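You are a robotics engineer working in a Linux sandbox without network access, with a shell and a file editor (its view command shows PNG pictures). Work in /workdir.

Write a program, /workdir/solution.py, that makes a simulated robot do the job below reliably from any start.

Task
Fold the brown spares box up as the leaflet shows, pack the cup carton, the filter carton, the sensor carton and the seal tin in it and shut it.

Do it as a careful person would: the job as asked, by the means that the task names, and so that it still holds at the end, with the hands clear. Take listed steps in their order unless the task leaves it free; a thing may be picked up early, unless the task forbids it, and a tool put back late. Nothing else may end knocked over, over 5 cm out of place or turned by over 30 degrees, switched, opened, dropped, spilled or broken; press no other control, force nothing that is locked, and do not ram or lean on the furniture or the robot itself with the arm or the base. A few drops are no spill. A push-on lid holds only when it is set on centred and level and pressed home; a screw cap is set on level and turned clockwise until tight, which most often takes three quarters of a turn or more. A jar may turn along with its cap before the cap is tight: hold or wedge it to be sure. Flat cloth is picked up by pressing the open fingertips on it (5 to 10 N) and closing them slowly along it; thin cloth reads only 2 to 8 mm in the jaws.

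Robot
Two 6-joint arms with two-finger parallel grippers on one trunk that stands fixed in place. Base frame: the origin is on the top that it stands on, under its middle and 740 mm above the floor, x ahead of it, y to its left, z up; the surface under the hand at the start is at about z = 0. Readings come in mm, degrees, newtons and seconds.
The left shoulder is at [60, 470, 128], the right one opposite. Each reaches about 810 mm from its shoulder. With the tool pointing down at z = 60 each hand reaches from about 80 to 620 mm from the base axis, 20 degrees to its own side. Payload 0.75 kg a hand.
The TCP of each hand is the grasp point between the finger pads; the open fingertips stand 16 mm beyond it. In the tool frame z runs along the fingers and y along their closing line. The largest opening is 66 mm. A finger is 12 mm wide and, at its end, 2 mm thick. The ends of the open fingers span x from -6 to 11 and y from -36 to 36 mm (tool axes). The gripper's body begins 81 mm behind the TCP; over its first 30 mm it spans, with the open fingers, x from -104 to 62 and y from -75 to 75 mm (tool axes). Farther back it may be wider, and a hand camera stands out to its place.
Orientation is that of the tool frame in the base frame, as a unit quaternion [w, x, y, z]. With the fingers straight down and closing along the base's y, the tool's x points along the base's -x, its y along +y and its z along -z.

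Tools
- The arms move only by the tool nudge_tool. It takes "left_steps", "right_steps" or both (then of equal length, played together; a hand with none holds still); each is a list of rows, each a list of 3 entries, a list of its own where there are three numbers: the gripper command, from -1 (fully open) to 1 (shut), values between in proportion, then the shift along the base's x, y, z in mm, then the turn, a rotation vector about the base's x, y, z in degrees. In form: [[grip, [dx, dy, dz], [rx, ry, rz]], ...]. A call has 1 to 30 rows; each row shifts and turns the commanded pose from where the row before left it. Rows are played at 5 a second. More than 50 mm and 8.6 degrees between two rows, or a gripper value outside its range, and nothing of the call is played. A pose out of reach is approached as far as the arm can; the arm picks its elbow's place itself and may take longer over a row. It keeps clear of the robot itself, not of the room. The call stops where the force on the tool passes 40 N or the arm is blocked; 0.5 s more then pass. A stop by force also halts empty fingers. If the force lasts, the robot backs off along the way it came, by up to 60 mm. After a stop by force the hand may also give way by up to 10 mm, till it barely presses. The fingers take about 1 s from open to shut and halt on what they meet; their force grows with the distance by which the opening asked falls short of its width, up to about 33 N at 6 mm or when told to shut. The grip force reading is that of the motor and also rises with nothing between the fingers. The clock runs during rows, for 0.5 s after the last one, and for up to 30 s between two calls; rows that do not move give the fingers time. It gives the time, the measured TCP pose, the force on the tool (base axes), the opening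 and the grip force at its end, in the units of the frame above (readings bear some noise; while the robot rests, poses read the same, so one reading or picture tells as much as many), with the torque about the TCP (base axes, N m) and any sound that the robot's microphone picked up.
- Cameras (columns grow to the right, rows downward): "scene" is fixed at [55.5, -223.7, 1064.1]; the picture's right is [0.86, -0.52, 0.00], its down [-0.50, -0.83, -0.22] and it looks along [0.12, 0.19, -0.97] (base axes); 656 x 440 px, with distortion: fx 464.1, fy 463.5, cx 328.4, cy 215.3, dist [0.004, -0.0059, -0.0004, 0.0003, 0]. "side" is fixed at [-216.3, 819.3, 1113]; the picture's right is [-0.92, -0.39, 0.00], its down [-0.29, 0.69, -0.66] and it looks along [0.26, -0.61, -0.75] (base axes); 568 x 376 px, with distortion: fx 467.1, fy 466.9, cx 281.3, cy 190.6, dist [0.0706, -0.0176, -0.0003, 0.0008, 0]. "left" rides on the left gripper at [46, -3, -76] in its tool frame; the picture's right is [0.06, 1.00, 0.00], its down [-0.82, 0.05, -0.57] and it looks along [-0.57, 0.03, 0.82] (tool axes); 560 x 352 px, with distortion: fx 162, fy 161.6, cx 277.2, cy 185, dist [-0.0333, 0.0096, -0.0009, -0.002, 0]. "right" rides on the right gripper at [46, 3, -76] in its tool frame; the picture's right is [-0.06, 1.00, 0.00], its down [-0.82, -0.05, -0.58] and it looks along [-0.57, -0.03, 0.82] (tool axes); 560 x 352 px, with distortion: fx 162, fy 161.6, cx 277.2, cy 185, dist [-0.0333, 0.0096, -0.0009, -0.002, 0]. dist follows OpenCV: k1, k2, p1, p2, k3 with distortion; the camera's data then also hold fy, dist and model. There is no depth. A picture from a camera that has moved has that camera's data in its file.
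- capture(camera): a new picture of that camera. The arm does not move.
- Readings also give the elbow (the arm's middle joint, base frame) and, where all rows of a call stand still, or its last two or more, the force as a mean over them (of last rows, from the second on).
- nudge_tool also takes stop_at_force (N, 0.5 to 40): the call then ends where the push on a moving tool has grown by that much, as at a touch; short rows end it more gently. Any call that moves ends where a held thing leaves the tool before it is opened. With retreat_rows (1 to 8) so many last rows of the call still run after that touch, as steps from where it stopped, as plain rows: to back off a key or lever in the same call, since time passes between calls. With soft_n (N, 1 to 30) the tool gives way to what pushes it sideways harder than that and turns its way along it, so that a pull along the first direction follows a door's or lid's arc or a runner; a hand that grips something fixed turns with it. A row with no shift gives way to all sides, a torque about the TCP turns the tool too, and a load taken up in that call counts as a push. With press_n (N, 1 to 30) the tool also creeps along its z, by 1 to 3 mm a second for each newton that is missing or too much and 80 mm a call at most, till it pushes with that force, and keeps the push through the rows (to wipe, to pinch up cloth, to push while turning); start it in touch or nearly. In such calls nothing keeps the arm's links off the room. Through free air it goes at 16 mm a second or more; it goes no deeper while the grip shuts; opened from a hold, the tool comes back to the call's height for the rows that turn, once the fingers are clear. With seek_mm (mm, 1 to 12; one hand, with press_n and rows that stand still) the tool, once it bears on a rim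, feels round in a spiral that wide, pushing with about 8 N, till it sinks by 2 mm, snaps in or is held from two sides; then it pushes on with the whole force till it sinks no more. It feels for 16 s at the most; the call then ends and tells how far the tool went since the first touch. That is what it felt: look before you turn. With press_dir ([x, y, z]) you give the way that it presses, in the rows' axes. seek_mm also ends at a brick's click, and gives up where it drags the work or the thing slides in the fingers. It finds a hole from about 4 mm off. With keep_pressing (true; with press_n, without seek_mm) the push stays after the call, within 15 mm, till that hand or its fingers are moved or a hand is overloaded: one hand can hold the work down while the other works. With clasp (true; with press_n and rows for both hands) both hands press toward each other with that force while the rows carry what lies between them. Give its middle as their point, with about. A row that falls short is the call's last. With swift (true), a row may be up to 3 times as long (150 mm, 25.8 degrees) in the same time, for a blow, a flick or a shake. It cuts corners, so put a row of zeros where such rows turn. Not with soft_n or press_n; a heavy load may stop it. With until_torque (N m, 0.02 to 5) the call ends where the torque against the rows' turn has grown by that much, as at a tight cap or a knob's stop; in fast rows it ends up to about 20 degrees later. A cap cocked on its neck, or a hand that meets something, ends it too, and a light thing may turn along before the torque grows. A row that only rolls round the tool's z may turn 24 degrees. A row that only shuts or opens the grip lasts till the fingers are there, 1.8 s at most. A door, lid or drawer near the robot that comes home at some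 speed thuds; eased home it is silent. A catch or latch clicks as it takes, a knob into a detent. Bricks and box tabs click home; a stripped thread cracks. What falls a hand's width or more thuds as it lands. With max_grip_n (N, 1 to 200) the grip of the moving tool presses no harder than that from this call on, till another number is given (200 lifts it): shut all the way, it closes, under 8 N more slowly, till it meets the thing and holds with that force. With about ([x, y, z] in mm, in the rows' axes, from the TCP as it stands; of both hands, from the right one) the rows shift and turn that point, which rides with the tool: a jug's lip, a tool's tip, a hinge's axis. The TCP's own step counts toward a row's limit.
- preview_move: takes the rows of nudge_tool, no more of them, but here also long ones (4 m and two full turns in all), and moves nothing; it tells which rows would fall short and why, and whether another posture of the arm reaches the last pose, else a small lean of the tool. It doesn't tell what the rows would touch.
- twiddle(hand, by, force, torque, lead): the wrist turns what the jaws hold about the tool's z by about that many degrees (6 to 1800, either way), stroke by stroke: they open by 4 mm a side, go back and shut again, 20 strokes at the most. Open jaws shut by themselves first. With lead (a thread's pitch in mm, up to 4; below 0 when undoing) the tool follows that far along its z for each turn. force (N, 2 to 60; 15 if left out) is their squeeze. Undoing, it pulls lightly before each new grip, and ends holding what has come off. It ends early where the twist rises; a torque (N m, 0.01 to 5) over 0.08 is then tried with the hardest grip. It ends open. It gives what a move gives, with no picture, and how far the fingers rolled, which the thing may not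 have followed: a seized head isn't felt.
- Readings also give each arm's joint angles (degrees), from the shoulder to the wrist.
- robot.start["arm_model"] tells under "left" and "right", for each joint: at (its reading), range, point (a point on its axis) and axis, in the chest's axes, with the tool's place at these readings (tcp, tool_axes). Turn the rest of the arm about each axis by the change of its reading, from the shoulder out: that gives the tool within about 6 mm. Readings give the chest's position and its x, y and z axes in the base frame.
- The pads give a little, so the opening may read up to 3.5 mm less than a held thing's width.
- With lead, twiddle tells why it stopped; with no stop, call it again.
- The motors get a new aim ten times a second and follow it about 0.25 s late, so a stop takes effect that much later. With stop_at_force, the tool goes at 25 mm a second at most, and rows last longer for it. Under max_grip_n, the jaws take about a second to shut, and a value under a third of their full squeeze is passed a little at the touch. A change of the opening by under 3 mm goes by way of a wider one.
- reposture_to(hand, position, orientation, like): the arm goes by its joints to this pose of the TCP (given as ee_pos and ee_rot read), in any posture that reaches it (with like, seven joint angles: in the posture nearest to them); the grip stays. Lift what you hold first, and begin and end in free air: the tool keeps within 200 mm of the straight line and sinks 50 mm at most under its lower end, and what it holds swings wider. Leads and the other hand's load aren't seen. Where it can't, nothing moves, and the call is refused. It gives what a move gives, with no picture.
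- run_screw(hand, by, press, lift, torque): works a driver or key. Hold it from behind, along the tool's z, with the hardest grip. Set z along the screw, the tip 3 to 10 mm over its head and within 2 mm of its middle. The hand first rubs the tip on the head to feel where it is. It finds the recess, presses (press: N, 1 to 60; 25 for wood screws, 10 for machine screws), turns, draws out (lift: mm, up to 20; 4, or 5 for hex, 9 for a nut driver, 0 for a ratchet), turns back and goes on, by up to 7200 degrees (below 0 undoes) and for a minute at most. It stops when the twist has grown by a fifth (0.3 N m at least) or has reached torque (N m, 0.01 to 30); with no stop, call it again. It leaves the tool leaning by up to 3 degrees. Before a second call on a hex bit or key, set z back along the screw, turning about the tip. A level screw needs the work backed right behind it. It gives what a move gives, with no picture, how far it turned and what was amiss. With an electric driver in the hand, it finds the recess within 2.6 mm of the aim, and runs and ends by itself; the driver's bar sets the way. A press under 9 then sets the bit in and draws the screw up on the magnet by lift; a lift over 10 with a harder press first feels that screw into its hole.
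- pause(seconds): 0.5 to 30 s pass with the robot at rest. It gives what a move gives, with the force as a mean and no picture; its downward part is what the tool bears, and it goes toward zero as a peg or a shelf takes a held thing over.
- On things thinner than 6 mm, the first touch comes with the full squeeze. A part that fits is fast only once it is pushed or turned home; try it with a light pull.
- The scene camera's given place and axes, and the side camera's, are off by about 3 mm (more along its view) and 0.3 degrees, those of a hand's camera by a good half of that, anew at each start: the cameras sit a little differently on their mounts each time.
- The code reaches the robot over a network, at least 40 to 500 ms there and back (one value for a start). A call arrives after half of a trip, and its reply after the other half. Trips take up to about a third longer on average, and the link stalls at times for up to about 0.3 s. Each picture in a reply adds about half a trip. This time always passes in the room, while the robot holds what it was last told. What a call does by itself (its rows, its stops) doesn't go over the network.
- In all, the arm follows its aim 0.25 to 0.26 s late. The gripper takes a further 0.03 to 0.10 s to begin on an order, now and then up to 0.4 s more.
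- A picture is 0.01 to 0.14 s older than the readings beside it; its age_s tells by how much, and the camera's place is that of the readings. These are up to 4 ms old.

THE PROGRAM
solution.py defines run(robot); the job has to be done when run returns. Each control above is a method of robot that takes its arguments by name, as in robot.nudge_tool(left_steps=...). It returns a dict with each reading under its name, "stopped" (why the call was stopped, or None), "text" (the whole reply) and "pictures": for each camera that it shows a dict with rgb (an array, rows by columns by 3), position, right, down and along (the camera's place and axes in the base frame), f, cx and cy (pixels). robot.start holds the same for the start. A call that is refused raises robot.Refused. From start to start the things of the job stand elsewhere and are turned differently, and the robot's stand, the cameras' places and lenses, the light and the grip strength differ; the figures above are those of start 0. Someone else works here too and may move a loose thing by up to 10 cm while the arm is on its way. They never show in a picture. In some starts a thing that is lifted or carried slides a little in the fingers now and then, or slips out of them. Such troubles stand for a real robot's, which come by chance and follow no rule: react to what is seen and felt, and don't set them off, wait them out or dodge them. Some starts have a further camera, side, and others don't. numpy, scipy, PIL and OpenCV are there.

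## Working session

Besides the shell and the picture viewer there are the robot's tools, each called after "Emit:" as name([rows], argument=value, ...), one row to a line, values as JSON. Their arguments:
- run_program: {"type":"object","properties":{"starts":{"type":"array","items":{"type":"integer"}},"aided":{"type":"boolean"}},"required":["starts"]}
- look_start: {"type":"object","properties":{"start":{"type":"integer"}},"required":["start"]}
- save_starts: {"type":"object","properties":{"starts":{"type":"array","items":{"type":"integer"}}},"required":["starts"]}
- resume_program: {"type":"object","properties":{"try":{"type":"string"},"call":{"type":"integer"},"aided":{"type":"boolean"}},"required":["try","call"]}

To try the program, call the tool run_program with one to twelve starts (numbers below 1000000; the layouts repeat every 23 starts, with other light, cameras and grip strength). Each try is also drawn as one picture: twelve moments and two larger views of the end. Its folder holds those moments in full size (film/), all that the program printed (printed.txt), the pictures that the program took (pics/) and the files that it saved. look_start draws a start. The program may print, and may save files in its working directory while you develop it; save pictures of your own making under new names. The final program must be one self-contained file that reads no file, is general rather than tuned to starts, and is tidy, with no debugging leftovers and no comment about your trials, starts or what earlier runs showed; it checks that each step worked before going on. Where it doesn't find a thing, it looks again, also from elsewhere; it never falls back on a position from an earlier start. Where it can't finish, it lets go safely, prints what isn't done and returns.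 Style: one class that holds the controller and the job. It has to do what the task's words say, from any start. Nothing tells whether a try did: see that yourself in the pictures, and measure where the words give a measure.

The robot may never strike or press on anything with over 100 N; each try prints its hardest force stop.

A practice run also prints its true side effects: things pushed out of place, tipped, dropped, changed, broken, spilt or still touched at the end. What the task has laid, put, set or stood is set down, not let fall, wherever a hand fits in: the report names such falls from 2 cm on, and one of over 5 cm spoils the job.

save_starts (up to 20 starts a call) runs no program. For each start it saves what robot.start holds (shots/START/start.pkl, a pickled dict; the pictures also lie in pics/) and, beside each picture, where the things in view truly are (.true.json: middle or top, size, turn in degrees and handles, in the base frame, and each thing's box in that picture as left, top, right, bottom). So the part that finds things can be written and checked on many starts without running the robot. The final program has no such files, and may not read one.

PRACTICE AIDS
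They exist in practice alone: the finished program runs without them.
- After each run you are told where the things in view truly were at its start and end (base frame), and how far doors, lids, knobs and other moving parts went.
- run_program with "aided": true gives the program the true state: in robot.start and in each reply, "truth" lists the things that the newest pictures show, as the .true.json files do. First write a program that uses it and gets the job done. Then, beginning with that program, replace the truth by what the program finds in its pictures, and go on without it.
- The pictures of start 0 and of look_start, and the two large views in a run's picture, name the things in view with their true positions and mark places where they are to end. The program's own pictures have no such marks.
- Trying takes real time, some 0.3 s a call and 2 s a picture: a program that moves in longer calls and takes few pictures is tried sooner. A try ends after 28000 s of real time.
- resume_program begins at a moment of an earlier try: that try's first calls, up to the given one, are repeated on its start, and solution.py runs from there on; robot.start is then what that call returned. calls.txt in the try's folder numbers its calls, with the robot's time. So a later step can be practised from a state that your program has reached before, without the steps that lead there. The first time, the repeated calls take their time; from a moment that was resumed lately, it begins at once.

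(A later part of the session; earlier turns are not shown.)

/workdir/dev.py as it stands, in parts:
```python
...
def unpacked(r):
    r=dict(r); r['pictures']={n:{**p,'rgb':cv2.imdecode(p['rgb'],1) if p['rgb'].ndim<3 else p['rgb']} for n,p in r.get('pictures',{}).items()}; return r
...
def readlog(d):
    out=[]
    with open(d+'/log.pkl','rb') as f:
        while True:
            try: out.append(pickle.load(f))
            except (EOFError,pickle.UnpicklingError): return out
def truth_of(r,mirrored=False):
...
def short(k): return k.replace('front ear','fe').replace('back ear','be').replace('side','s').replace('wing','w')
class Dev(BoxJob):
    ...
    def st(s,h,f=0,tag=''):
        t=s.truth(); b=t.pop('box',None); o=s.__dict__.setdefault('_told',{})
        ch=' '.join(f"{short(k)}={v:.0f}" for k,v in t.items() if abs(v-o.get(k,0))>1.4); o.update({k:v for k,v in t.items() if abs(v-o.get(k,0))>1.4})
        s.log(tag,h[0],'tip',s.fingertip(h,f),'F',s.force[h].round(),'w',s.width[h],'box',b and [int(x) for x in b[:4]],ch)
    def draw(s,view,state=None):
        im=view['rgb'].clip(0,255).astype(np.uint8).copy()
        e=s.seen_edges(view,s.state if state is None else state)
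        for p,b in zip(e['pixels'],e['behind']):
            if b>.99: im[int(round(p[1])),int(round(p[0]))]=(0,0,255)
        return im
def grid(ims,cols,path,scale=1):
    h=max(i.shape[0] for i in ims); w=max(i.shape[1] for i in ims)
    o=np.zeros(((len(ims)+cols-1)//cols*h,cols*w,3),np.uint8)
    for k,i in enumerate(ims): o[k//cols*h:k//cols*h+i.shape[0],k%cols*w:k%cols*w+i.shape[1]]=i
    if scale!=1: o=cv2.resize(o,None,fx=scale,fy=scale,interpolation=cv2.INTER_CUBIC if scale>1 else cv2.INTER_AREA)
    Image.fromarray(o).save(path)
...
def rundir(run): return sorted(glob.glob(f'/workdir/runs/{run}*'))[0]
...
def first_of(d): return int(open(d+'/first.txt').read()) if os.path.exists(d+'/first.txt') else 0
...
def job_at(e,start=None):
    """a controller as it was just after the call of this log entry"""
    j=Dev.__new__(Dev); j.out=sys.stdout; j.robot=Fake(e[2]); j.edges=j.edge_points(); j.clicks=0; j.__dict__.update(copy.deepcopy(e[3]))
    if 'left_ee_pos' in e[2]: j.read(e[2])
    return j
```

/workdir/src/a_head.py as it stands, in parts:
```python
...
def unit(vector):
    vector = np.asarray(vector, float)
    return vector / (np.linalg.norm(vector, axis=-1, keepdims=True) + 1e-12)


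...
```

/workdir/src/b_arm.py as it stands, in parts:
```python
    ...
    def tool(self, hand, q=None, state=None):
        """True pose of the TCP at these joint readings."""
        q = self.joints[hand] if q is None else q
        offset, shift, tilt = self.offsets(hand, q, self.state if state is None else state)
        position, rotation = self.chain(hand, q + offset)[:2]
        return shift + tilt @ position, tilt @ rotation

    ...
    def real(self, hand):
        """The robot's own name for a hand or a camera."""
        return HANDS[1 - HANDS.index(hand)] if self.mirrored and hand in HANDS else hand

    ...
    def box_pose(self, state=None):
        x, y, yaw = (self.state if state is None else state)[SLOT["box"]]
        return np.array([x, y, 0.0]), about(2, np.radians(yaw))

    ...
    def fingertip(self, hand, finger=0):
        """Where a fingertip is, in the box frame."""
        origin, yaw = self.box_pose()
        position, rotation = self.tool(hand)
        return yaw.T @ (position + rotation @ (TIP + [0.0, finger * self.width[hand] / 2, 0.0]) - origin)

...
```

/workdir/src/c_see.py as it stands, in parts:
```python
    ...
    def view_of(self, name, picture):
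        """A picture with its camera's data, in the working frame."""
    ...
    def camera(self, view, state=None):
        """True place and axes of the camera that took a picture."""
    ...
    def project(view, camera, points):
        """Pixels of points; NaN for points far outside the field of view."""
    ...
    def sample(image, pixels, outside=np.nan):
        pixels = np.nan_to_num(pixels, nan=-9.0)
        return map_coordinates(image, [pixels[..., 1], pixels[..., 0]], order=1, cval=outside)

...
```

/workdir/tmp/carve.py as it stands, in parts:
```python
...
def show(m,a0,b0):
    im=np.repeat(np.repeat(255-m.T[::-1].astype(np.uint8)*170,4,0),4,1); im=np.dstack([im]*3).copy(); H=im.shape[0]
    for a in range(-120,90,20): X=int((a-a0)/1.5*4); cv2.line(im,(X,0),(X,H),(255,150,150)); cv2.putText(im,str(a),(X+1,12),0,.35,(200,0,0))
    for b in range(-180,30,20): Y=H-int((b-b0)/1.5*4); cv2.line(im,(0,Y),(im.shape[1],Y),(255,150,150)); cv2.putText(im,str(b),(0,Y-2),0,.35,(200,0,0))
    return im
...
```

```bash
cd /workdir; cut -c1-170 runs/034_start10/out.txt | grep -v "choose"
```

```text
[6] STEP 0 calibrate left t 9 box [221.5  88.8   1.1]
[15]   look moved 1 cpu 0.2 dbox [ 6.8 -4.2  0.1] 
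[15] STEP 1 calibrate right t 25 box [223.   92.2   1.1]
[24]   look moved 1 cpu 0.2 dbox [ 7.5 -0.9  0.1] 
[24] STEP 2 fold_side + t 43 box [221.6  93.1   1.1]
[31]   look l [-0.5  0.  -0.2] moved 0 cpu 0.2 dbox [ 5.7 -0.   0.1] 
[37] STOP stopped in row 24 (left hand): the held thing left the tool; the commanded pose is now the measured one [('fold_side', 17), ('start_side', 19), ('move', 4)]
[43]   look l [1.1 2.7 0.7] moved 3 cpu 0.6 dbox [ 6.  -0.3  0.2] 
[46]   look l [0.4 0.4 0.2] moved 0 cpu 0.2 dbox [ 5.9 -0.6  0.2] 
[56]   look l [ 1.5 -1.  -0.2] moved 3 cpu 0.5 dbox [ 6.1 -0.1  0. ] 
[56]   done s+ 85/84
[56] STEP 3 fold_side - t 108 box [219.1  88.9   2. ]
[59]   look l [0.7 0.3 0.4] moved 0 cpu 0.1 dbox [ 5.8 -0.5  0. ] 
[66] STOP stopped in row 20 (left hand): the held thing left the tool; the commanded pose is now the measured one [('fold_side', 17), ('start_side', 19), ('move', 4)]
[72]   look l [ 0.8  1.2 -0.1] moved 1 cpu 0.5 dbox [ 6.2 -0.9  0.3] 
[72] TROUBLE the side did not come up
[80]   look moved 0 cpu 0.4 dbox [ 6.4 -0.3  0.3] 
[89]   look l [-0.  -0.1  0.1] moved 0 cpu 0.2 dbox [ 6.2 -0.6  0.4] 
[101]   look l [-0.6  1.4 -0.2] moved 1 cpu 0.6 dbox [ 6.8 -0.6  0.1] 
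[104]   look l [-0.4  0.5  0.7] moved 1 cpu 0.2 dbox [ 6.5 -1.   0.2] 
[114]   look l [ 1.8 -2.1 -1.1] moved 1 cpu 0.6 dbox [ 5.5 -0.4 -0.3] fe- -0/-6 be- -0/-6
[114]   done s- 84/84
[114] STEP 4 fold_ear back + t 214 box [218.5  85.6   1.7]
[117]   look l [-2.4  1.   0.9] moved 0 cpu 0.2 dbox [ 5.9 -0.7 -0.3] fe- -0/-6
[123]   done be+ 79/80
[123] STEP 5 fold_ear back - t 243 box [218.9  85.3   1.7]
[126]   look l [0.9 1.4 0. ] moved 2 cpu 0.2 dbox [ 6.1 -1.3  0.2] fe- -0/-6 be- -0/-6
[132]   done be- 79/80
[132] STEP 6 fold_ear front + t 271 box [218.1  84.7   2.2]
[141]   look r [ 0.6 -2.5 -0.9] moved 3 cpu 0.2 dbox [ 5.7 -0.7  0.2] 
[147]   done fe+ 79/81
[147] STEP 7 fold_ear front - t 318 box [217.7  87.3   2.2]
[157]   look r [ 0.  -3.5 -0.1] moved 2 cpu 0.2 dbox [ 5.4 -0.4  0. ] fe- -0/-6
[163]   done fe- 79/81
[163] STEP 8 fold_front t 369 box [217.4  89.6   2. ]
[169]   look r [ 2.5 -1.9  1.9] moved 3 cpu 0.2 dbox [ 6.  -0.5  0. ] 
[172]   look l [ 0.2 -1.4  0.5] moved 0 cpu 0.2 dbox [ 5.9 -0.3 -0.1] 
[181]   look r [-1.7 -1.1 -0.7] moved 2 cpu 0.6 dbox [ 6.2 -0.2 -0.3] fe+ 77/86
[204] TROUBLE the tabs of the inner wall did not click
[212]   look moved 2 cpu 0.8 dbox [ 7.3 -2.  -0.3] 
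[218]   look r [-0.1  2.3  0.2] moved 1 cpu 0.2 dbox [ 7.3 -3.5 -0.3] front 95/90 rim 89/74 inner 65/104 fe+ 85/90 be+ 74/80 fe- 84/90
[221]   look l [-0.1  0.9 -0.5] moved 1 cpu 0.2 dbox [ 7.4 -3.7 -0.5] front 96/90 rim 90/74 inner 65/104 fe+ 84/90 be+ 74/80 be- 77/80
[230]   look r [ 5.2 -4.  -0.5] moved 5 cpu 0.9 dbox [ 7.6 -3.  -0. ] front 96/90 rim 23/77 inner 14/102 fe+ 84/90 be+ 74/80 be- 76/80
[251]   look r [ 2.7 -0.9  0.4] moved 5 cpu 0.2 dbox [ 7.1 -2.2  0.2] be+ 76/80 be- 76/80
[251]   done front 89/90 rim 79/80 inner 99/99
[251] STEP 9 raise_back t 537 box [206.1  95.8   3.2]
[255]   look r [ 0.1 -0.4  0.7] moved 0 cpu 0.2 dbox [ 7.1 -1.7  0.1] rim 76/80 be+ 76/80 be- 76/80
[265]   look r [-4.1  1.7  0.5] moved 5 cpu 0.2 dbox [ 7.  -1.1  0.5] rim 72/80 inner 103/99 be+ 76/80 be- 76/80
[269]   look l [-0.1  1.4  1.2] moved 2 cpu 0.2 dbox [ 7.2 -3.4  0.6] rim 71/80 be+ 75/80 be- 76/80
[272]   look r [ 0.6 -0.2 -2.2] moved 2 cpu 0.2 dbox [ 6.9 -1.8  0.5] rim 70/80 inner 105/99 be+ 74/80 fe- 84/90
[287]   look l [-0.3  5.2  0.3] moved 5 cpu 1.3 dbox [ 6.4 -1.9  0.4] rim 65/80 inner 108/99 lid 21/26 be+ 74/87
[287]   done back 32/28 lid 21/26 flap 2/0
[287] STEP 10 square_back t 608 box [190.4  14.1  -0.6]
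[294]   look l [ 4.2 10.4  0.6] moved 11 cpu 0.2 dbox [ 6.6 -1.5 -0.2] rim 65/80 inner 108/99 lid 20/24 be+ 73/87
[300]   look l [-1.5  1.5 -2. ] moved 2 cpu 0.9 dbox [ 7.7 -2.2 -0.1] rim 64/80 inner 108/99 be+ 73/88
[300]   done back 38/38 lid 26/27
[300] STEP 11 fold_wing - t 643 box [189.7   1.8  -0.1]
[306]   look r [1.  2.4 1.6] moved 3 cpu 0.2 dbox [ 6.7 -3.4 -0.2] rim 61/80 inner 109/99 be+ 73/88 be- 81/84
[314]   look r [-6.4  4.5  1.7] moved 6 cpu 0.2 dbox [ 7.1 -4.5  0.2] front 94/90 rim 57/80 inner 109/99 flap 4/0 be+ 73/88 be- 80/84
[321]   look l [1.2 3.3 1. ] moved 2 cpu 0.2 dbox [ 6.8 -3.8  0.4] front 94/90 rim 55/80 inner 110/99 flap 4/0 be+ 72/88 be- 80/84
[331]   look l [ 1.4  2.9 -0.6] moved 2 cpu 0.2 dbox [ 7.4 -3.1 -0.4] front 96/90 rim 56/80 inner 111/99 back 34/38 flap 5/-1 be+ 72/88 be- 80/84
[338]   look l [0.6 0.4 0.6] moved 1 cpu 0.7 dbox [ 7.4 -3.2  0.7] front 96/90 rim 57/80 inner 112/99 flap 4/-1 be+ 72/87 be- 79/84 w- 95/99
[338]   done back 34/35 lid 22/nan w- 95/99
[338] STEP 12 fold_wing + t 742 box [194.4  11.8   0.7]
[344]   look r [ 0.2 -0.2  0.4] moved 2 cpu 0.2 dbox [ 7.  -3.6  0.6] front 94/90 rim 58/80 inner 112/99 flap 4/-1 be+ 71/87 be- 79/84
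[354]   look r [4.5 2.8 1.3] moved 5 cpu 0.2 dbox [ 7.6 -3.9 -0. ] front 93/90 rim 57/80 inner 112/99 flap 4/-1 be+ 71/87 be- 79/84
[361]   look l [ 0.4  2.  -1.9] moved 2 cpu 0.2 dbox [ 6.2 -3.8 -0.5] front 94/90 rim 58/80 inner 112/99 flap 4/-1 be+ 71/87 be- 79/84
[370]   look l [ 4.5  0.1 -1.1] moved 4 cpu 0.2 dbox [ 6.  -3.2 -0.8] front 94/90 rim 58/80 inner 112/99 flap 4/-0 be+ 70/87 be- 78/84
[372] STOP stopped in row 16 (left hand): the held thing left the tool; the commanded pose is now the measured one [('fold_wing', 30), ('move', 4)]
[378]   look l [ 1.5 -0.2  1.2] moved 1 cpu 0.5 dbox [ 5.8 -3.2 -0.6] front 94/90 rim 58/80 inner 113/99 flap 4/-0 be+ 70/87 be- 78/83
[378]   done back 33/34 lid 22/nan w+ 99/97
[378] STEP 13 fold_flap t 838 box [169.8  16.8   4.4]
[384]   look r [-2.2  1.5 -0.7] moved 3 cpu 0.2 dbox [ 7.2 -4.   0.1] rim 56/80 inner 112/99 flap 4/-0 be+ 69/87 be- 78/83
[392]   look r [2.2 3.  1.1] moved 3 cpu 0.2 dbox [ 7.6 -3.   0.1] front 93/90 rim 56/80 inner 112/99 flap 4/-0 be+ 69/87 be- 78/83
[399]   look l [-0.3 -3.3  2.2] moved 2 cpu 0.2 dbox [ 7.3 -0.9  0.4] rim 55/80 inner 112/99 flap 4/-0 be+ 69/87 be- 77/83
[407]   look l [ 3.1  3.  -0.4] moved 4 cpu 0.6 dbox [ 6.6 -2.2  0. ] rim 54/80 inner 113/99 be+ 69/86 be- 77/81
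[407]   done back 28/27 lid 21/23 flap 62/62
[407] STEP 14 pack cup carton t 900 box [188.6  15.8   0. ]
[422]   look r [ 3.4 -0.6 -7.3] moved 3 cpu 0.2 dbox [ 6.7 -4.4  0.1] front 94/90 rim 55/80 inner 113/99 be+ 68/86
[431] STEP 15 pack sensor carton t 947 box [186.7  13.6   0.1]
[443]   look r [1.2 0.1 0.3] moved 2 cpu 0.2 dbox [ 6.5 -5.   0.5] front 95/90 rim 54/80 inner 113/99 be+ 67/86
[452] STEP 16 pack filter carton t 978 box [186.5  15.   -0.5]
[465]   look r [-1.3  6.6  1.4] moved 9 cpu 0.2 dbox [ 6.2 -4.2 -0.4] front 95/90 rim 54/80 inner 113/99 be+ 68/86 fe- 86/90
[474] STEP 17 pack seal tin t 1016 box [187.2   7.8  -2.4]
[486]   look r [0.3 1.  0.7] moved 2 cpu 0.2 dbox [ 5.1 -3.4 -0.4] rim 52/80 inner 113/99 be+ 68/86
[495] STEP 18 shut t 1046 box [186.1   5.6  -2.4]
[499]   look r [-1.8  2.2 -1.3] moved 2 cpu 0.2 dbox [ 5.5 -3.8  0.1] front 93/90 rim 52/80 inner 113/99 be+ 68/86
[504]   look l [ 0.5 -0.   0. ] moved 1 cpu 0.2 dbox [ 6.  -3.7  0.3] front 94/90 rim 52/80 inner 113/99
[505] STOP stopped in row 3 (left hand): the force on the tool passed its limit at 43 N (the readings are from after the  [('shut', 21), ('move', 4)]
[505] TROUBLE stopped in row 3 (left hand): the force on the tool passed its limit at 43 N (the readings are from after the stop); the commanded pose is now the measured 
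[513]   look moved 1 cpu 1.3 dbox [ 6.2 -3.   0.3] rim 46/80 back 24/29 lid 25/20 flap 56/61 be+ 67/86
[520]   look r [0.2 0.3 1.5] moved 1 cpu 0.2 dbox [ 5.7 -3.5  0.2] front 96/90 rim 45/80 inner 115/99 flap 56/61 be+ 67/86 be- 78/82
[522] STOP stopped in row 25 (left hand): the force on the tool passed its limit at 40 N (the readings are from after the [('shut', 20), ('prepare', 9), ('travel', 34)]
[522] TROUBLE stopped in row 25 (left hand): the force on the tool passed its limit at 40 N (the readings are from after the stop); the commanded pose is now the measured
[530]   look moved 1 cpu 1.6 dbox [ 6.1 -3.   0.3] front 96/90 rim 40/80 back 23/29 lid 27/20 flap 55/61 be+ 66/86
[536]   look r [0.8 0.3 0. ] moved 1 cpu 0.2 dbox [ 5.6 -3.5  0.2] front 96/90 rim 40/80 inner 117/99 flap 55/61 be+ 66/86 be- 78/82
[538] STOP stopped in row 25 (left hand): the force on the tool passed its limit at 40 N (the readings are from after the [('shut', 20), ('prepare', 9), ('travel', 34)]
[538] TROUBLE stopped in row 25 (left hand): the force on the tool passed its limit at 40 N (the readings are from after the stop); the commanded pose is now the measured
[546]   look moved 1 cpu 1.4 dbox [ 6.  -3.   0.3] front 96/90 rim 36/80 back 23/29 lid 27/20 flap 55/61 be+ 65/86
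[552]   look r [0.7 0.9 0.1] moved 1 cpu 0.2 dbox [ 5.4 -3.6  0.2] front 97/90 rim 36/80 inner 119/99 flap 55/61 be+ 65/86 be- 77/82
[556]   look l [ 0.3  0.3 -0. ] moved 0 cpu 0.2 dbox [ 5.6 -3.8  0.3] front 97/90 rim 36/80 inner 119/99 back 23/29 lid 26/20 flap 55/61
[557] STOP stopped in row 3 (left hand): the force on the tool passed its limit at 40 N (the readings are from after the  [('shut', 21), ('move', 4)]
[557] TROUBLE stopped in row 3 (left hand): the force on the tool passed its limit at 40 N (the readings are from after the stop); the commanded pose is now the measured 
[563] END t 1192 dbox [ 5.6 -3.8  0.3] front 97/90 rim 36/80 back 23/29 lid 26/20 flap 55/61 be+ 65/86
```

```bash
cd /workdir; cat tmp/mockall.txt | cut -c1-1500
```

```text
0 calls 178 time 530 cpu 37;2 calls 215 time 646 cpu 38;4 calls 179 time 532 cpu 28;6 calls 220 time 646 cpu 28;8 calls 269 time 772 cpu 36;10 calls 273 time 775 cpu 38;12 calls 204 time 615 cpu 31;14 calls 244 time 696 cpu 37;16 calls 216 time 642 cpu 32;18 calls 270 time 780 cpu 36;20 calls 267 time 777 cpu 36;22 calls 285 time 806 cpu 36;1 calls 187 time 541 cpu 37;3 calls 221 time 652 cpu 37;5 calls 213 time 645 cpu 31;7 calls 202 time 618 cpu 27;9 calls 290 time 826 cpu 39;11 calls 233 time 684 cpu 36;13 calls 265 time 764 cpu 36;15 calls 268 time 777 cpu 39;17 calls 283 time 799 cpu 37;19 calls 202 time 616 cpu 31;21 calls 283 time 801 cpu 38;
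0/out.txt:[180] TROUBLE fold_wing the left hand has no room for its work self.twist("left", name, self.prepare("left", twisting, list(product((1, -1), (2
1/out.txt:[193] TROUBLE fold_wing the left hand has no room for its work self.twist("left", name, self.prepare("left", twisting, list(product((1, -1), (2
11/out.txt:[237] TROUBLE pack the right hand has no room for its work grip = self.choose("right", {grip: self.packing_plan(name, *grip) for grip in se
12/out.txt:[208] TROUBLE pack the right hand has no room for its work grip = self.choose("right", {grip: self.packing_plan(name, *grip) for grip in se
14/out.txt:[248] TROUBLE pack the right hand has no room for its work grip = self.choose("right", {grip: self.packing_plan(name, *grip) for grip in se
16/out.txt:[222] TROUBLE pack no clear way for the right arm self.travel("right", self.posture("right", self.packing_plan(name, *grip)[0], Tr
19/out.txt:[206] TROUBLE pack the left hand has no room for its work grip = self.choose("right", {grip: self.packing_plan(name, *grip) for grip in se
2/out.txt:[221] TROUBLE pack the left hand has no room for its work grip = self.choose("right", {grip: self.packing_plan(name, *grip) for grip in se
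3/out.txt:[225] TROUBLE pack the right hand has no room for its work grip = self.choose("right", {grip: self.packing_plan(name, *grip) for grip in se
4/out.txt:[181] TROUBLE fold_wing the left hand has no room for its work self.twist("left", name, self.prepare("left", twisting, list(product((1, -1), (2
5/out.txt:[219] TROUBLE pack the left hand has no room for its work grip = self.choose("right", {grip: self.packing_plan(name, *grip) for grip in se
6/out.txt:[224] TROUBLE pack the right hand has no room for its work grip = self.choose("right", {grip: self.packing_plan(name, *grip) for grip in se
7/out.txt:[206] TROUBLE pack the left hand has no room for its work grip = self.choose("right", {grip: self.packing_plan(name, *grip) for grip in se
```

```bash
cd /workdir; cat > show.py <<'EOF'
"""python3 show.py RUN FIRST LAST [finger] : calls of a run"""
import sys; from dev import *
d=rundir(sys.argv[1]); L=readlog(d); f=first_of(d); a,b=int(sys.argv[2]),int(sys.argv[3]); fin=int(sys.argv[4]) if len(sys.argv)>4 else 0
told={}
for c in range(max(a-1,f+1),min(b+1,f+len(L))):
    e=L[c-f]
    if e[0]=='capture' or e[3] is None: continue
    j=job_at(e); t=truth_of(e[2],j.mirrored); bx=t.pop('box',None)
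    ch=' '.join(f'{short(k)}={v:.0f}' for k,v in t.items() if abs(v-told.get(k,0))>1.4); told.update({k:v for k,v in t.items() if abs(v-told.get(k,0))>1.4})
    if c<a: continue
    o,Y=j.box_pose(); line=f"{c} {'.'.join(f'{n}{l}' for n,l in e[4] if n not in ('move','attempt'))[-34:]} "
    for h in HANDS:
        if j.real(h)+'_steps' in e[1] or e[0]=='pause' and 0:
            p,R=j.tool(h,j.goal[h]); g=Y.T@(p+R@(TIP+[0,fin*j.width[h]/2,0])-o)
            line+=f"{h[0]} {j.fingertip(h,fin)} err{(j.fingertip(h,fin)-g).round().astype(int)} F{(Y.T@j.force[h]).round().astype(int)} w{j.width[h]} "
    print(' '.join((line+(f'box{np.round(bx[:4]).astype(int)} ' if bx else '')+ch+(' STOP' if e[2].get('stopped') else '')+(' CLICK' if 'click' in e[2]['text'] else '')+(' THUD' if 'thud' in e[2]['text'] else '')).split()).replace('[ ','[').replace(' ]',']'))
EOF
cut -c1-150 runs/034_start0/out.txt | head -24; python3 show.py 034_start0 24 66
```

```text
[6] STEP 0 calibrate left t 10 box [163.8 139.8  17.6]
[15]   look moved 1 cpu 0.2 dbox [ 5.7  1.2 -0.4] 
[15] STEP 1 calibrate right t 29 box [159.9 139.   17.6]
[24]   look moved 1 cpu 0.2 dbox [ 1.7  0.2 -0.4] 
[24] STEP 2 fold_side + t 54 box [161.2 139.3  17.7]
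[40]   look r [-4.  -3.9  0.1] moved 38 cpu 0.2 dbox [2.4 0.7 0.5] 
[54]   look r [-4.   2.7  0.2] moved 26 cpu 0.2 dbox [ 2.9  0.4 -0.2] 
[68]   look r [ 1.1 -1.2 -0.4] moved 5 cpu 0.2 dbox [ 2.5  0.4 -0.1] 
[68] choose left 11.0 (1,) [  0. -40.]
[75]   look l [-0.6 -0.8  1.7] moved 1 cpu 0.2 dbox [ 2.   1.4 -0.1] 
[81] TROUBLE the left hand does not hold the ear
[89]   look moved 3 cpu 0.4 dbox [2.9 0.2 0.4] 
[91] choose left 11.0 (1,) [  0. -40.]
[98]   look l [0.6 0.5 0.1] moved 1 cpu 0.2 dbox [2.4 0.9 0.4] 
[104] STOP stopped in row 7 (left hand): the held thing left the tool; the commanded pose is now the measured one [('fold_side', 17), ('start_side', 1
[105] TROUBLE the left hand does not hold the ear
[113]   look moved 3 cpu 0.4 dbox [ 2.8  0.2 -0.1] 
[115] choose left 11.0 (1,) [  0. -40.]
[122]   look l [0.3 0.5 0.4] moved 1 cpu 0.2 dbox [ 2.3  0.7 -0.1] 
[128] TROUBLE the left hand does not hold the ear
[136]   look moved 2 cpu 0.4 dbox [ 3.   0.2 -0.2] 
[138] choose left 12.0 (1,) [  0. -40.]
[145]   look l [ 0.4  0.3 -0.1] moved 1 cpu 0.2 dbox [ 2.8  0.7 -0.3] 
[151] TROUBLE the left hand does not hold the ear
25 _box6.slide_blank13.hold3.travel34 l [40.2 158.9 60.] err[0 -1 0] F[2 -11 3] w0.1 box[159 139 18 0]
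26 seat_box6.slide_blank13.hold4 l [45. 137.2 13.3] err[0 2 0] F[0 0 9] w0.1 box[159 139 18 0]
27 seat_box6.slide_blank13.hold5 l [44.3 138.1 3.7] err[-1 3 -2] F[1 -10 9] w0.1 box[159 139 18 0]
28 _box6.slide_blank13.hold3.travel34 r [23.6 -50.1 62.2] err[-2 0 0] F[-10 -18 -1] w0.0 box[159 140 18 0]
29 seat_box6.slide_blank13.hold4 r [39.7 -43.7 12.6] err[0 1 0] F[-10 -18 2] w0.0 box[159 140 18 0]
30 seat_box6.slide_blank13.hold5 r [39.3 -45.4 0.9] err[-1 0 -4] F[2 6 11] w0.0 box[159 140 18 0]
31 seat_box6.slide_blank18.move_both6 l [46.4 134.9 5.3] err[1 0 0] F[-4 9 0] w0.1 r [42.4 -50.5 1.5] err[2 -5 -3] F[8 22 2] w0.0 box[171 125 17 0]
32 seat_box6.slide_blank18.move_both6 l [45.7 135.5 4.3] err[1 1 -1] F[-7 7 1] w0.1 r [43.2 -50.4 1.4] err[3 -5 -3] F[6 20 2] w0.0 box[180 113 16 0]
33 seat_box6.slide_blank18.move_both6 l [46.1 135.6 4.6] err[1 1 -1] F[-9 7 1] w0.1 r [43.2 -50.1 1.6] err[3 -5 -3] F[5 20 1] w0.0 box[189 101 15 0]
34 seat_box6.slide_blank18.move_both6 l [46.4 135.9 4.2] err[1 1 -1] F[-10 5 1] w0.1 r [43.7 -48.6 1.7] err[4 -4 -3] F[3 19 0] w0.0 box[197 91 14 0]
35 seat_box6.slide_blank20.let_go5 l [49.3 134.2 16.] err[3 -2 4] F[0 0 -11] w0.1 box[198 90 14 0]
36 seat_box6.slide_blank20.let_go6 l [43.9 156.6 65.8] err[2 -2 4] F[-1 -2 -10] w0.1 box[199 89 14 0]
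37 seat_box6.slide_blank20.let_go5 r [45.9 -49.4 10.8] err[0 1 1] F[0 0 -8] w0.0 box[199 89 14 0]
38 seat_box6.slide_blank20.let_go6 r [32.9 -53.2 63.2] err[1 2 0] F[1 0 -8] w0.0 box[199 89 14 0]
41 _box6.slide_blank13.hold3.travel34 l [-2.7 175.8 60.] err[1 1 0] F[4 -10 0] w0.1 box[199 89 14 0]
42 seat_box6.slide_blank13.hold4 l [2. 151.7 14.] err[2 2 1] F[0 0 7] w0.1 box[199 89 14 0]
43 seat_box6.slide_blank13.hold5 l [1. 153.2 3.3] err[1 3 -2] F[0 -7 10] w0.1 box[199 90 15 0]
44 _box6.slide_blank13.hold3.travel34 r [24.7 -47.8 64.9] err[0 1 2] F[10 19 -1] w0.0 box[199 90 15 0]
45 seat_box6.slide_blank13.hold4 r [39.1 -45.3 11.8] err[-1 0 -1] F[-8 -16 0] w0.0 box[199 90 15 0]
46 seat_box6.slide_blank13.hold5 r [39.5 -46.3 1.4] err[-1 -1 -3] F[-1 -2 10] w0.0 box[199 90 15 0]
47 seat_box6.slide_blank18.move_both6 l [-0.6 152.9 3.1] err[-1 3 -2] F[-8 10 3] w0.1 r [41. -48.6 1.5] err[1 -4 -3] F[-2 -8 8] w0.0 box[202 88 11 0]
48 seat_box6.slide_blank18.move_both6 l [0. 152.8 3.] err[0 3 -2] F[-6 5 4] w0.1 r [42.4 -48.2 1.3] err[2 -3 -3] F[0 -13 7] w0.0 box[204 87 10 0]
49 seat_box6.slide_blank20.let_go5 l [0.8 152.2 12.8] err[1 -1 2] F[-1 -1 -11] w0.1 box[204 87 10 0]
50 seat_box6.slide_blank20.let_go6 l [-4.3 176.3 61.5] err[-1 1 1] F[1 -3 -12] w0.1 box[204 87 10 0]
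51 seat_box6.slide_blank20.let_go5 r [42.9 -48.3 10.4] err[1 0 1] F[0 1 -8] w0.0 box[203 87 10 0]
52 seat_box6.slide_blank20.let_go6 r [28.7 -51.7 64.1] err[0 0 2] F[0 1 -7] w0.0 box[203 87 10 0]
55 _box6.slide_blank13.hold3.travel34 l [33. 157.3 60.5] err[-1 -1 1] F[-3 11 -1] w0.1 box[203 87 10 0]
56 seat_box6.slide_blank13.hold4 l [46.5 134.6 14.2] err[2 0 1] F[-6 9 3] w0.1 box[203 87 10 0]
57 seat_box6.slide_blank13.hold5 l [44.8 138.4 3.2] err[0 3 -2] F[3 -7 10] w0.1 box[203 87 10 0]
58 _box6.slide_blank13.hold3.travel34 r [-14.1 -50.6 62.4] err[0 1 0] F[8 18 -1] w0.0 box[203 87 10 0]
59 seat_box6.slide_blank13.hold4 r [-1.2 -45.5 12.2] err[-1 -1 0] F[-5 -11 2] w0.0 box[203 87 10 0]
60 seat_box6.slide_blank13.hold5 r [-0.3 -46.4 2.6] err[0 -1 -2] F[-1 -3 8] w0.0 box[203 87 10 0]
61 seat_box6.slide_blank18.move_both6 l [43.5 139.4 2.9] err[-1 4 -3] F[-9 9 6] w0.1 r [-0.4 -46.6 2.6] err[0 -2 -2] F[-1 -18 9] w0.0 box[205 91 6 0]
62 seat_box6.slide_blank18.move_both6 l [43.9 138.3 2.6] err[-1 3 -3] F[-11 10 7] w0.1 r [-2.1 -46.4 2.4] err[-2 -1 -2] F[0 -17 8] w0.0 box[206 94 2 0]
63 seat_box6.slide_blank20.let_go5 l [42.6 137.6 10.8] err[-1 -1 0] F[-1 0 -10] w0.1 box[206 94 2 0]
64 seat_box6.slide_blank20.let_go6 l [34.1 159. 59.4] err[0 0 -1] F[-1 -1 -9] w0.1 box[205 95 2 0]
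65 seat_box6.slide_blank20.let_go5 r [-3.4 -44.9 11.1] err[0 0 1] F[1 4 -6] w0.0 box[205 96 2 0]
66 seat_box6.slide_blank20.let_go6 r [-16.5 -50.9 63.6] err[0 0 0] F[1 1 -7] w0.0 box[205 96 2 0]
```

```bash
cd /workdir; python3 show.py 034_start0 73 81 -1;  python3 show.py 034_start0 99 105 -1; echo; python3 show.py 034_start10 32 40 -1; python3 show.py 034_start10 60 68 1; grep -c "hold the ear\|come up" runs/034*/out.txt
```

```text
73 e17.start_side12.prepare9.travel34 l [99.2 94.8 49.9] err[1 0 0] F[1 -2 6] w50.2 box[205 95 2 0]
76 fold_side17.start_side13 l [99.1 95. 11.3] err[0 0 -1] F[2 -3 7] w50.2 box[205 95 2 0]
77 fold_side17.start_side14.settle8 l [99. 95.8 11.6] err[0 1 0] F[9 -11 -4] w50.2 box[205 95 2 0]
78 fold_side17.start_side14.settle8 l [97.6 94.9 12.] err[-1 0 0] F[-3 5 -2] w50.2 box[205 95 2 0]
79 fold_side17.start_side14.settle8 l [99.3 94.8 13.4] err[1 0 1] F[-9 10 0] w50.2 box[205 95 2 0]
80 fold_side17.start_side15 l [99.8 95.2 0.3] err[1 0 2] F[-1 0 11] w50.4 box[205 94 2 0]
81 fold_side17.start_side17 l [104.4 93.8 1.] err[-2 -1 3] F[2 -2 -4] w29.8 box[205 94 1 0]
99 fold_side17.start_side13 l [98.9 95.8 12.8] err[0 1 1] F[2 -1 6] w50.5 box[205 93 1 0]
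100 fold_side17.start_side14.settle8 l [97.7 94.5 10.8] err[-1 -1 -1] F[1 0 4] w50.5 box[205 92 1 0]
101 fold_side17.start_side14.settle8 l [99. 95.1 12.8] err[0 0 1] F[8 -11 -4] w50.5 box[205 92 1 0]
102 fold_side17.start_side14.settle8 l [98.3 96.2 11.5] err[0 1 0] F[-3 4 2] w50.5 box[205 92 1 0]
103 fold_side17.start_side15 l [99.8 94.4 0.3] err[1 -1 2] F[1 -2 12] w50.4 box[205 92 1 0]
104 fold_side17.start_side17 l [104.7 93.6 0.9] err[-1 -1 3] F[1 -2 0] w30.6 box[205 92 1 0] STOP
105 fold_side17.start_side17 l [106.7 93.9 2.6] err[1 -1 5] F[4 -6 -5] w30.4 r [-1.1 -43.1 4.] err[-2 -4 -2] F[5 12 13] w0.0 box[205 91 1 0]

32 fold_side17.start_side13 l [99. 96. 10.9] err[0 1 -1] F[2 -3 5] w50.0 box[215 93 1 0]
33 fold_side17.start_side14.settle8 l [99. 95.3 11.1] err[0 0 -1] F[-9 10 0] w50.0 box[215 93 1 0]
34 fold_side17.start_side14.settle8 l [98.4 94.8 12.] err[0 0 0] F[0 2 -4] w50.0 box[215 93 1 0]
35 fold_side17.start_side15 l [98.2 94. 2.] err[0 -1 4] F[4 -1 15] w50.5 box[215 92 1 0]
36 fold_side17.start_side17 l [100.4 92.9 0.8] err[0 -2 3] F[8 -6 0] w41.7 box[215 92 1 0]
37 fold_side17.start_side19 l [101.5 92.7 6.6] err[-2 -2 -2] F[-2 3 0] w29.6 box[216 92 1 0] s+=18 STOP
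38 fold_side17.start_side19 l [102.5 91.4 7.6] err[-1 -4 -1] F[1 -3 -1] w29.6 r [-1. -42.3 7.4] err[-1 -2 1] F[3 8 12] w0.0 box[215 91 1 0]
39 fold_side17.start_side20.wait1 box[215 90 1 0]
40 fold_side17.start_side21 l [73.7 88.7 25.9] err[1 -6 6] F[4 -7 -7] w51.9 box[215 90 1 0]
60 fold_side17.start_side13 l [-98.9 95.5 16.4] err[0 0 4] F[1 0 5] w50.1 box[213 89 2 0] s+=84
61 fold_side17.start_side14.settle8 l [-98.7 88.3 16.5] err[0 -7 4] F[-2 10 0] w50.1 box[213 89 2 0]
62 fold_side17.start_side14.settle8 l [-98.1 92.9 13.1] err[1 -2 1] F[0 -4 3] w50.1 box[213 89 2 0]
63 fold_side17.start_side14.settle8 l [-98.8 95.7 12.3] err[0 1 0] F[1 -2 1] w50.1 box[213 89 2 0]
64 fold_side17.start_side15 l [-98.4 95. 0.6] err[0 0 3] F[1 -2 5] w49.9 box[213 89 2 0]
65 fold_side17.start_side17 l [-100.3 94.8 -0.7] err[0 0 1] F[-3 9 6] w41.6 box[213 89 2 0]
66 fold_side17.start_side19 l [-103.3 92.6 5.2] err[0 -2 -3] F[7 -8 -5] w30.0 box[212 89 2 0] s-=13 STOP
67 fold_side17.start_side19 l [-102.3 94.7 12.] err[1 0 4] F[-7 8 2] w30.0 r [-0.5 -39.9 7.1] err[-3 -4 1] F[3 5 17] w0.0 box[212 89 2 0]
68 fold_side17.start_side20.wait1 box[212 89 2 0]
runs/034_start0/out.txt:4
runs/034_start10/out.txt:1
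runs/034_start2/out.txt:3
runs/034_start20/out.txt:0
```

```bash
cd /workdir; cat > tmp/t5.py <<'EOF'
import sys; sys.path.insert(0,'/workdir')
from dev import *
ims=[]
for run,c in (('034_start0',75),('034_start10',31),('034_start2',None),('034_start20',None)):
    L=readlog(rundir(run))
    if c is None: c=[i for i,e in enumerate(L) if e[0]=='capture' and any(n=='start_side' for n,_ in e[4]) and e[1]['camera'] in HANDS][0]
    e=L[c]; e=e[:2]+(unpacked(e[2]),)+e[3:]; j=job_at(e); n=L[c+1][3]; j.state=n['state']
    v=j.view_of('left',e[2]['pictures'][j.real('left')]); im=j.draw(v)
    p,R=j.tool('left'); w=j.width['left']
    pts=A([p+R@[x,s*w/2,16] for s in (1,-1) for x in (-2.6,9.4)]); px=j.project(v,j.camera(v),pts)
    print(run,c,w,px.tolist().__repr__()[:0],px.round(1).tolist(),j.state[SLOT['left']][-6:].round(2).tolist())
    S=5; x0,y0=200,110; im=cv2.resize(im[y0:y0+100,x0:x0+160],None,fx=S,fy=S,interpolation=cv2.INTER_CUBIC)
    for q in px: cv2.circle(im,(int((q[0]-x0+.5)*S),int((q[1]-y0+.5)*S)),2,(255,0,0),-1)
    ims.append(im)
grid(ims,2,'tmp/a.png')
EOF
python3 tmp/t5.py
```

```text
034_start0 75 50.2  [[316.3, 165.0], [320.3, 147.0], [236.5, 160.6], [234.8, 142.0]] [-2.11, 0.31, 0.07, -0.02, -0.22, 0.01]
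034_start10 31 50.0  [[317.6, 168.6], [321.7, 151.1], [239.1, 164.2], [237.7, 146.1]] [-0.25, -0.66, 0.3, -0.08, 0.02, -0.01]
034_start2 61 49.9  [[320.2, 169.0], [324.1, 151.8], [242.9, 165.0], [241.3, 147.2]] [2.36, 0.13, -0.27, -0.2, 0.01, -0.0]
034_start20 47 50.0  [[316.6, 167.2], [320.5, 149.7], [238.3, 163.0], [236.7, 144.9]] [-0.78, -0.0, 0.0, -0.03, 0.05, -0.01]
```

View /workdir/tmp/a.png

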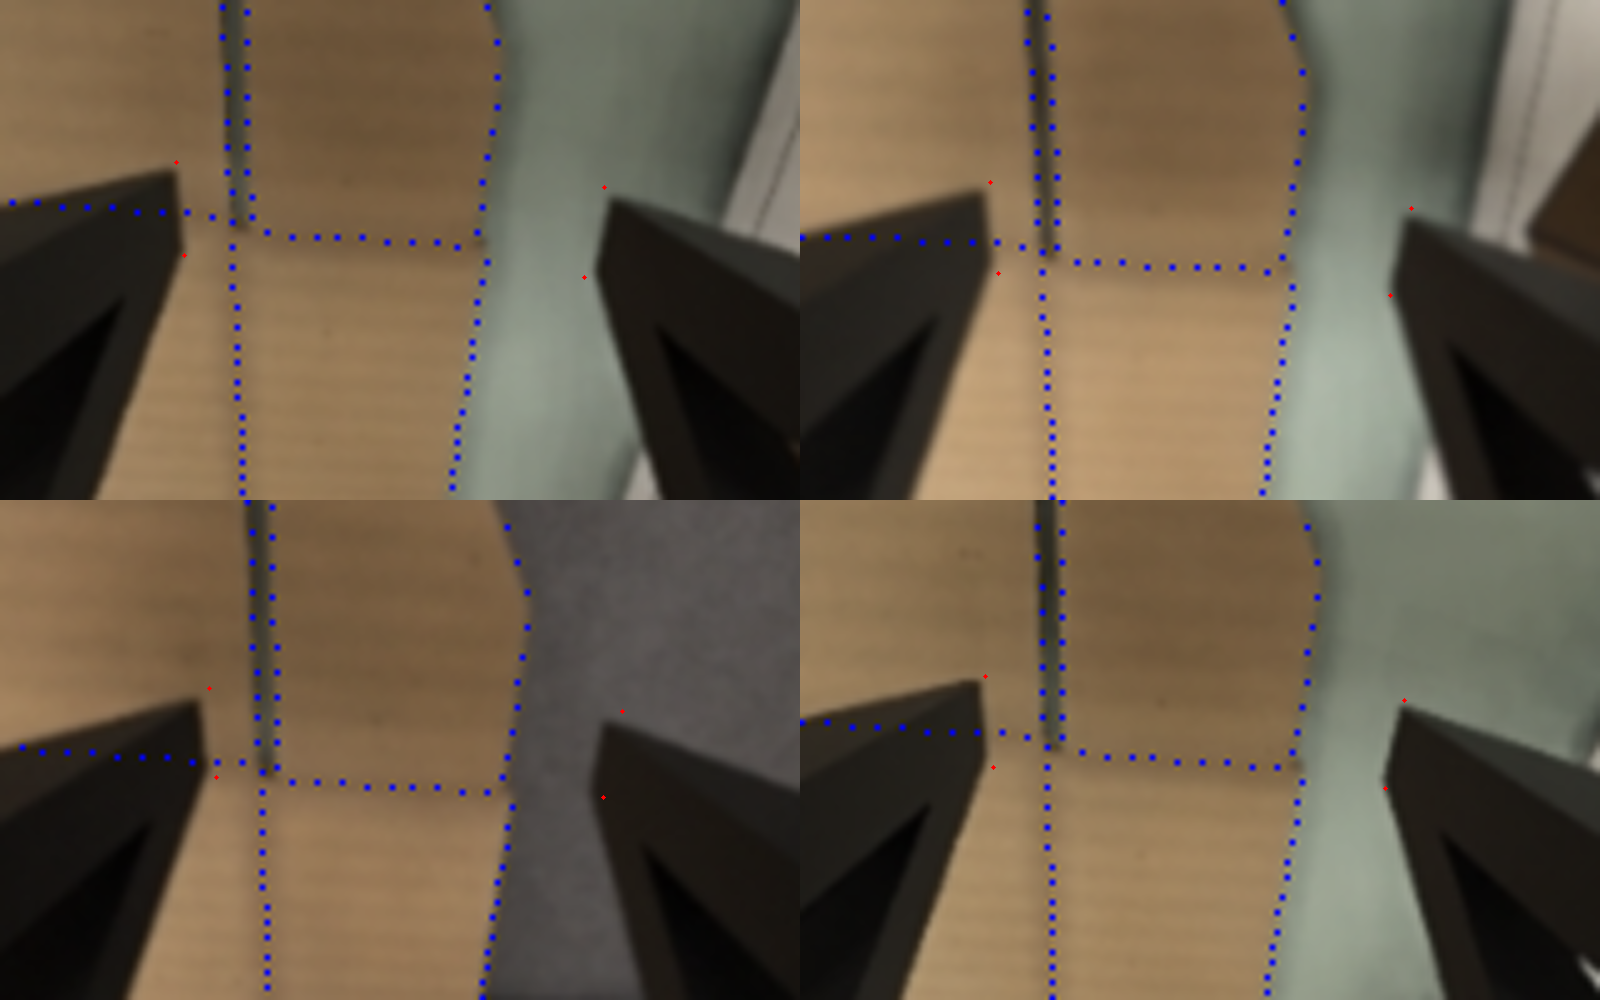

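```bash
cd /workdir; grep -v "choose\|  look" runs/034_start2/out.txt | cut -c1-130; python3 show.py 034_start2 62 135 -1 | grep "start_side1[5789]\|start_side2" | cut -c1-150;  python3 show.py 034_start20 48 95 -1 | grep "start_side1[5789]\|start_side2" | cut -c1-150
```

```text
[6] STEP 0 calibrate left t 7 box [176.7 130.1 -35.5]
[15] STEP 1 calibrate right t 24 box [174.7 128.9 -35.4]
[24] STEP 2 fold_side + t 45 box [175.6 132.7 -35.3]
[67] TROUBLE the right hand does not hold the ear
[87] TROUBLE the right hand does not hold the ear
[111] STOP stopped in row 16 (right hand): the held thing left the tool; the commanded pose is now the measured one [('fold_side',
[117] TROUBLE the side did not come up
[141] STOP stopped in row 24 (right hand): the held thing left the tool; the commanded pose is now the measured one [('fold_side',
[160]   done s+ 85/84
[160] STEP 3 fold_side - t 327 box [208.2  86.3  -3.2]
[188]   done s- 82/84
[188] STEP 4 fold_ear back + t 383 box [210.1  85.5  -3.7]
[197]   done be+ 79/80
[197] STEP 5 fold_ear back - t 414 box [211.2  85.6  -3.6]
[206]   done be- 79/81
[206] STEP 6 fold_ear front + t 444 box [208.9  85.3  -2.8]
[221]   done fe+ 79/82
[221] STEP 7 fold_ear front - t 492 box [207.7  86.7  -2.8]
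[236]   done fe- 79/81
[236] STEP 8 fold_front t 543 box [205.6  89.2  -2.7]
[278]   done front 89/89 rim 82/83 inner 98/96
[278] STEP 9 raise_back t 627 box [194.5  98.9  -1.6]
[314]   done back 28/24 lid 26/30 flap 5/2
[314] STEP 10 square_back t 702 box [171.   21.2  -6. ]
[332] TROUBLE a pose was out of reach
[332] TROUBLE the left hand cannot reach [ 83.  27.  97. -47.  39. 175.]
[332] TROUBLE the left hand cannot reach [ 83.  27.  97. -47.  39. 175.]
[332] TROUBLE the left hand cannot reach [ 83.  27.  97. -47.  39. 175.]
[332] END t 736 dbox [-5.3 -6.7  0. ] rim 72/82 lid 25/30 s+ 88/92 be+ 76/87
66 fold_side17.start_side15 l [98.2 93.9 4.2] err[0 -1 6] F[-1 1 22] w51.0 box[215 94 -2 0]
67 fold_side17.start_side17 l [102.8 90.6 4.2] err[-3 -4 6] F[-2 -2 2] w31.5 box[215 94 -3 0]
86 fold_side17.start_side15 l [98.7 95.3 4.9] err[0 0 7] F[-3 3 20] w50.4 box[215 93 -3 0]
87 fold_side17.start_side17 l [101.8 89.6 4.7] err[-4 -5 7] F[2 -4 2] w31.1 box[215 92 -3 0]
109 fold_side17.start_side15 l [98.7 94.6 5.] err[0 0 7] F[1 -1 23] w50.2 box[214 92 -2 0]
110 fold_side17.start_side17 l [101.2 93.5 4.7] err[1 -2 7] F[1 0 3] w41.3 box[214 92 -2 0]
111 fold_side17.start_side19 l [101.8 93.6 5.] err[-2 -1 -3] F[-5 4 0] w30.1 box[214 92 -3 0] s+=7 be+=2 STOP
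112 fold_side17.start_side19 l [105.9 90.7 15.3] err[2 -4 7] F[1 -2 4] w30.0 r [-3.4 -42.7 7.1] err[-3 -2 1] F[1 6 15] w0.1 box[216 92 -4 0]
113 fold_side17.start_side20.wait1 box[216 91 -4 0]
114 fold_side17.start_side21 l [74.9 89.7 25.7] err[3 -5 6] F[4 -9 -7] w52.2 box[216 91 -4 0]
50 fold_side17.start_side15 l [99.9 95. 0.2] err[1 0 2] F[1 -1 13] w50.0 box[206 95 1 0]
51 fold_side17.start_side17 l [101.3 94.3 0.2] err[1 -1 2] F[8 -9 0] w41.8 box[207 95 1 0]
52 fold_side17.start_side19 l [99.5 92.4 4.3] err[-1 -3 1] F[2 -5 5] w41.8 box[206 95 1 0] s+=54
53 fold_side17.start_side20.wait1 box[206 95 1 0]
54 fold_side17.start_side21 l [73.5 94.9 21.3] err[1 0 1] F[3 -10 -8] w52.0 box[206 95 1 0] s+=28
78 fold_side17.start_side15 l [-148. 94.9 0.2] err[1 0 2] F[-1 -3 14] w49.6 box[204 94 2 0]
79 fold_side17.start_side17 l [-143.8 94.6 0.2] err[-2 0 2] F[-2 1 14] w41.9 box[203 94 2 0]
80 fold_side17.start_side19 l [-125.1 93.8 38.7] err[-1 -1 1] F[-9 13 6] w42.1 box[203 94 3 0] s-=52 be-=5
81 fold_side17.start_side20.wait1 box[203 94 3 0]
82 fold_side17.start_side21 l [-100.9 93.7 61.8] err[1 -1 -1] F[-2 1 -7] w52.0 box[204 93 2 0] s-=26 be-=0
```

```bash
cd /workdir; cat > tmp/t6.py <<'EOF'
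import sys; sys.path.insert(0,'/workdir')
from dev import *
def tips(j,v,h,state):
    p,R=j.tool(h,v['joints'][h],state); w=j.width[h]; cam=j.camera(v,state); out=[]
    for s in (1,-1):
        P=A([p+R@[x,s*w/2,16] for x in (0.5,2.5,4.5,6.5)]); px=j.project(v,cam,P); d=unit(j.project(v,cam,P-s*R[:,1])-px)
        st=np.arange(-7,7.1,.25); prof=j.sample(v['light'],px[:,None]+st[None,:,None]*d[:,None]).mean(0)
        g=np.gradient(prof); k=g.argmax(); lo,hi=max(k-8,0),k+9
        out.append(((g[lo:hi].clip(0)**2@st[lo:hi])/(g[lo:hi].clip(0)**2).sum(),prof[min(k+10,56)]-prof[max(k-10,0)],prof[max(k-10,0)]))
    return out
for run in ('034_start0','034_start10','034_start2','034_start20'):
    L=readlog(rundir(run)); rows={h:[] for h in HANDS}
    for e in L:
        if e[0]=='capture' and e[1]['camera'] in HANDS:
            e=e[:2]+(unpacked(e[2]),)+e[3:]; j=job_at(e); h=j.real(e[1]['camera']); v=j.view_of(h,e[2]['pictures'][e[1]['camera']])
            if j.width[h]<12 or abs(j.width[h]-j.grip[h])>2: continue
            z=j.state*0; (a,ca,da),(b,cb,db)=tips(j,v,h,z)
            if min(ca,cb)>45: rows[h].append((j.width[h],a,b))
    for h in HANDS:
        r=A(rows[h]); 
        if len(r)<3: continue
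        gap=-(r[:,1]+r[:,2]); mid=(r[:,2]-r[:,1])/2; M=np.c_[np.ones(len(r)),r[:,0]]; c=np.linalg.lstsq(M,gap,rcond=None)[0]
        print(run,h,len(r),'openings',sorted(set(np.round(r[:,0]).astype(int).tolist())),'mid %.2f+-%.2f'%(mid.mean(),mid.std()),'gap = %.2f + %.2f*w/66'%(c[0],c[1]*66),'res %.2f'%(gap-M@c).std(),'cam est',j.state[SLOT[h]][-6:-3])
EOF
python3 tmp/t6.py
```

```text
034_start0 left 7 openings [50, 66] mid 0.11+-0.46 gap = -5.38 + 9.91*w/66 res 0.29 cam est [-2.1  0.4  0.1]
034_start0 right 3 openings [66] mid 0.40+-1.46 gap = 0.00 + 2.16*w/66 res 0.41 cam est [-1.  -0.7  0.1]
034_start10 left 25 openings [24, 30, 37, 40, 45, 50, 51, 52, 59, 62, 66] mid 0.59+-1.04 gap = 0.64 + 0.53*w/66 res 1.39 cam est [-0.4 -0.7  0.5]
034_start10 right 5 openings [30, 50, 66] mid 0.20+-0.90 gap = -1.46 + -0.21*w/66 res 0.22 cam est [3.1 0.5 0.7]
034_start2 left 8 openings [30, 36, 50, 66] mid -3.55+-0.64 gap = 0.77 + -2.87*w/66 res 0.46 cam est [ 2.3  0.5 -1.4]
034_start2 right 7 openings [30, 34, 66] mid -1.55+-0.59 gap = -0.50 + -1.91*w/66 res 0.36 cam est [ 1.4  1.1 -0. ]
034_start20 left 14 openings [30, 36, 37, 50, 52, 66] mid -0.48+-0.81 gap = 0.61 + -0.03*w/66 res 0.35 cam est [-0.8  0.1  0.4]
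034_start20 right 5 openings [30, 66] mid -0.58+-1.12 gap = -1.04 + 1.29*w/66 res 0.23 cam est [0.4 0.4 0.2]
```

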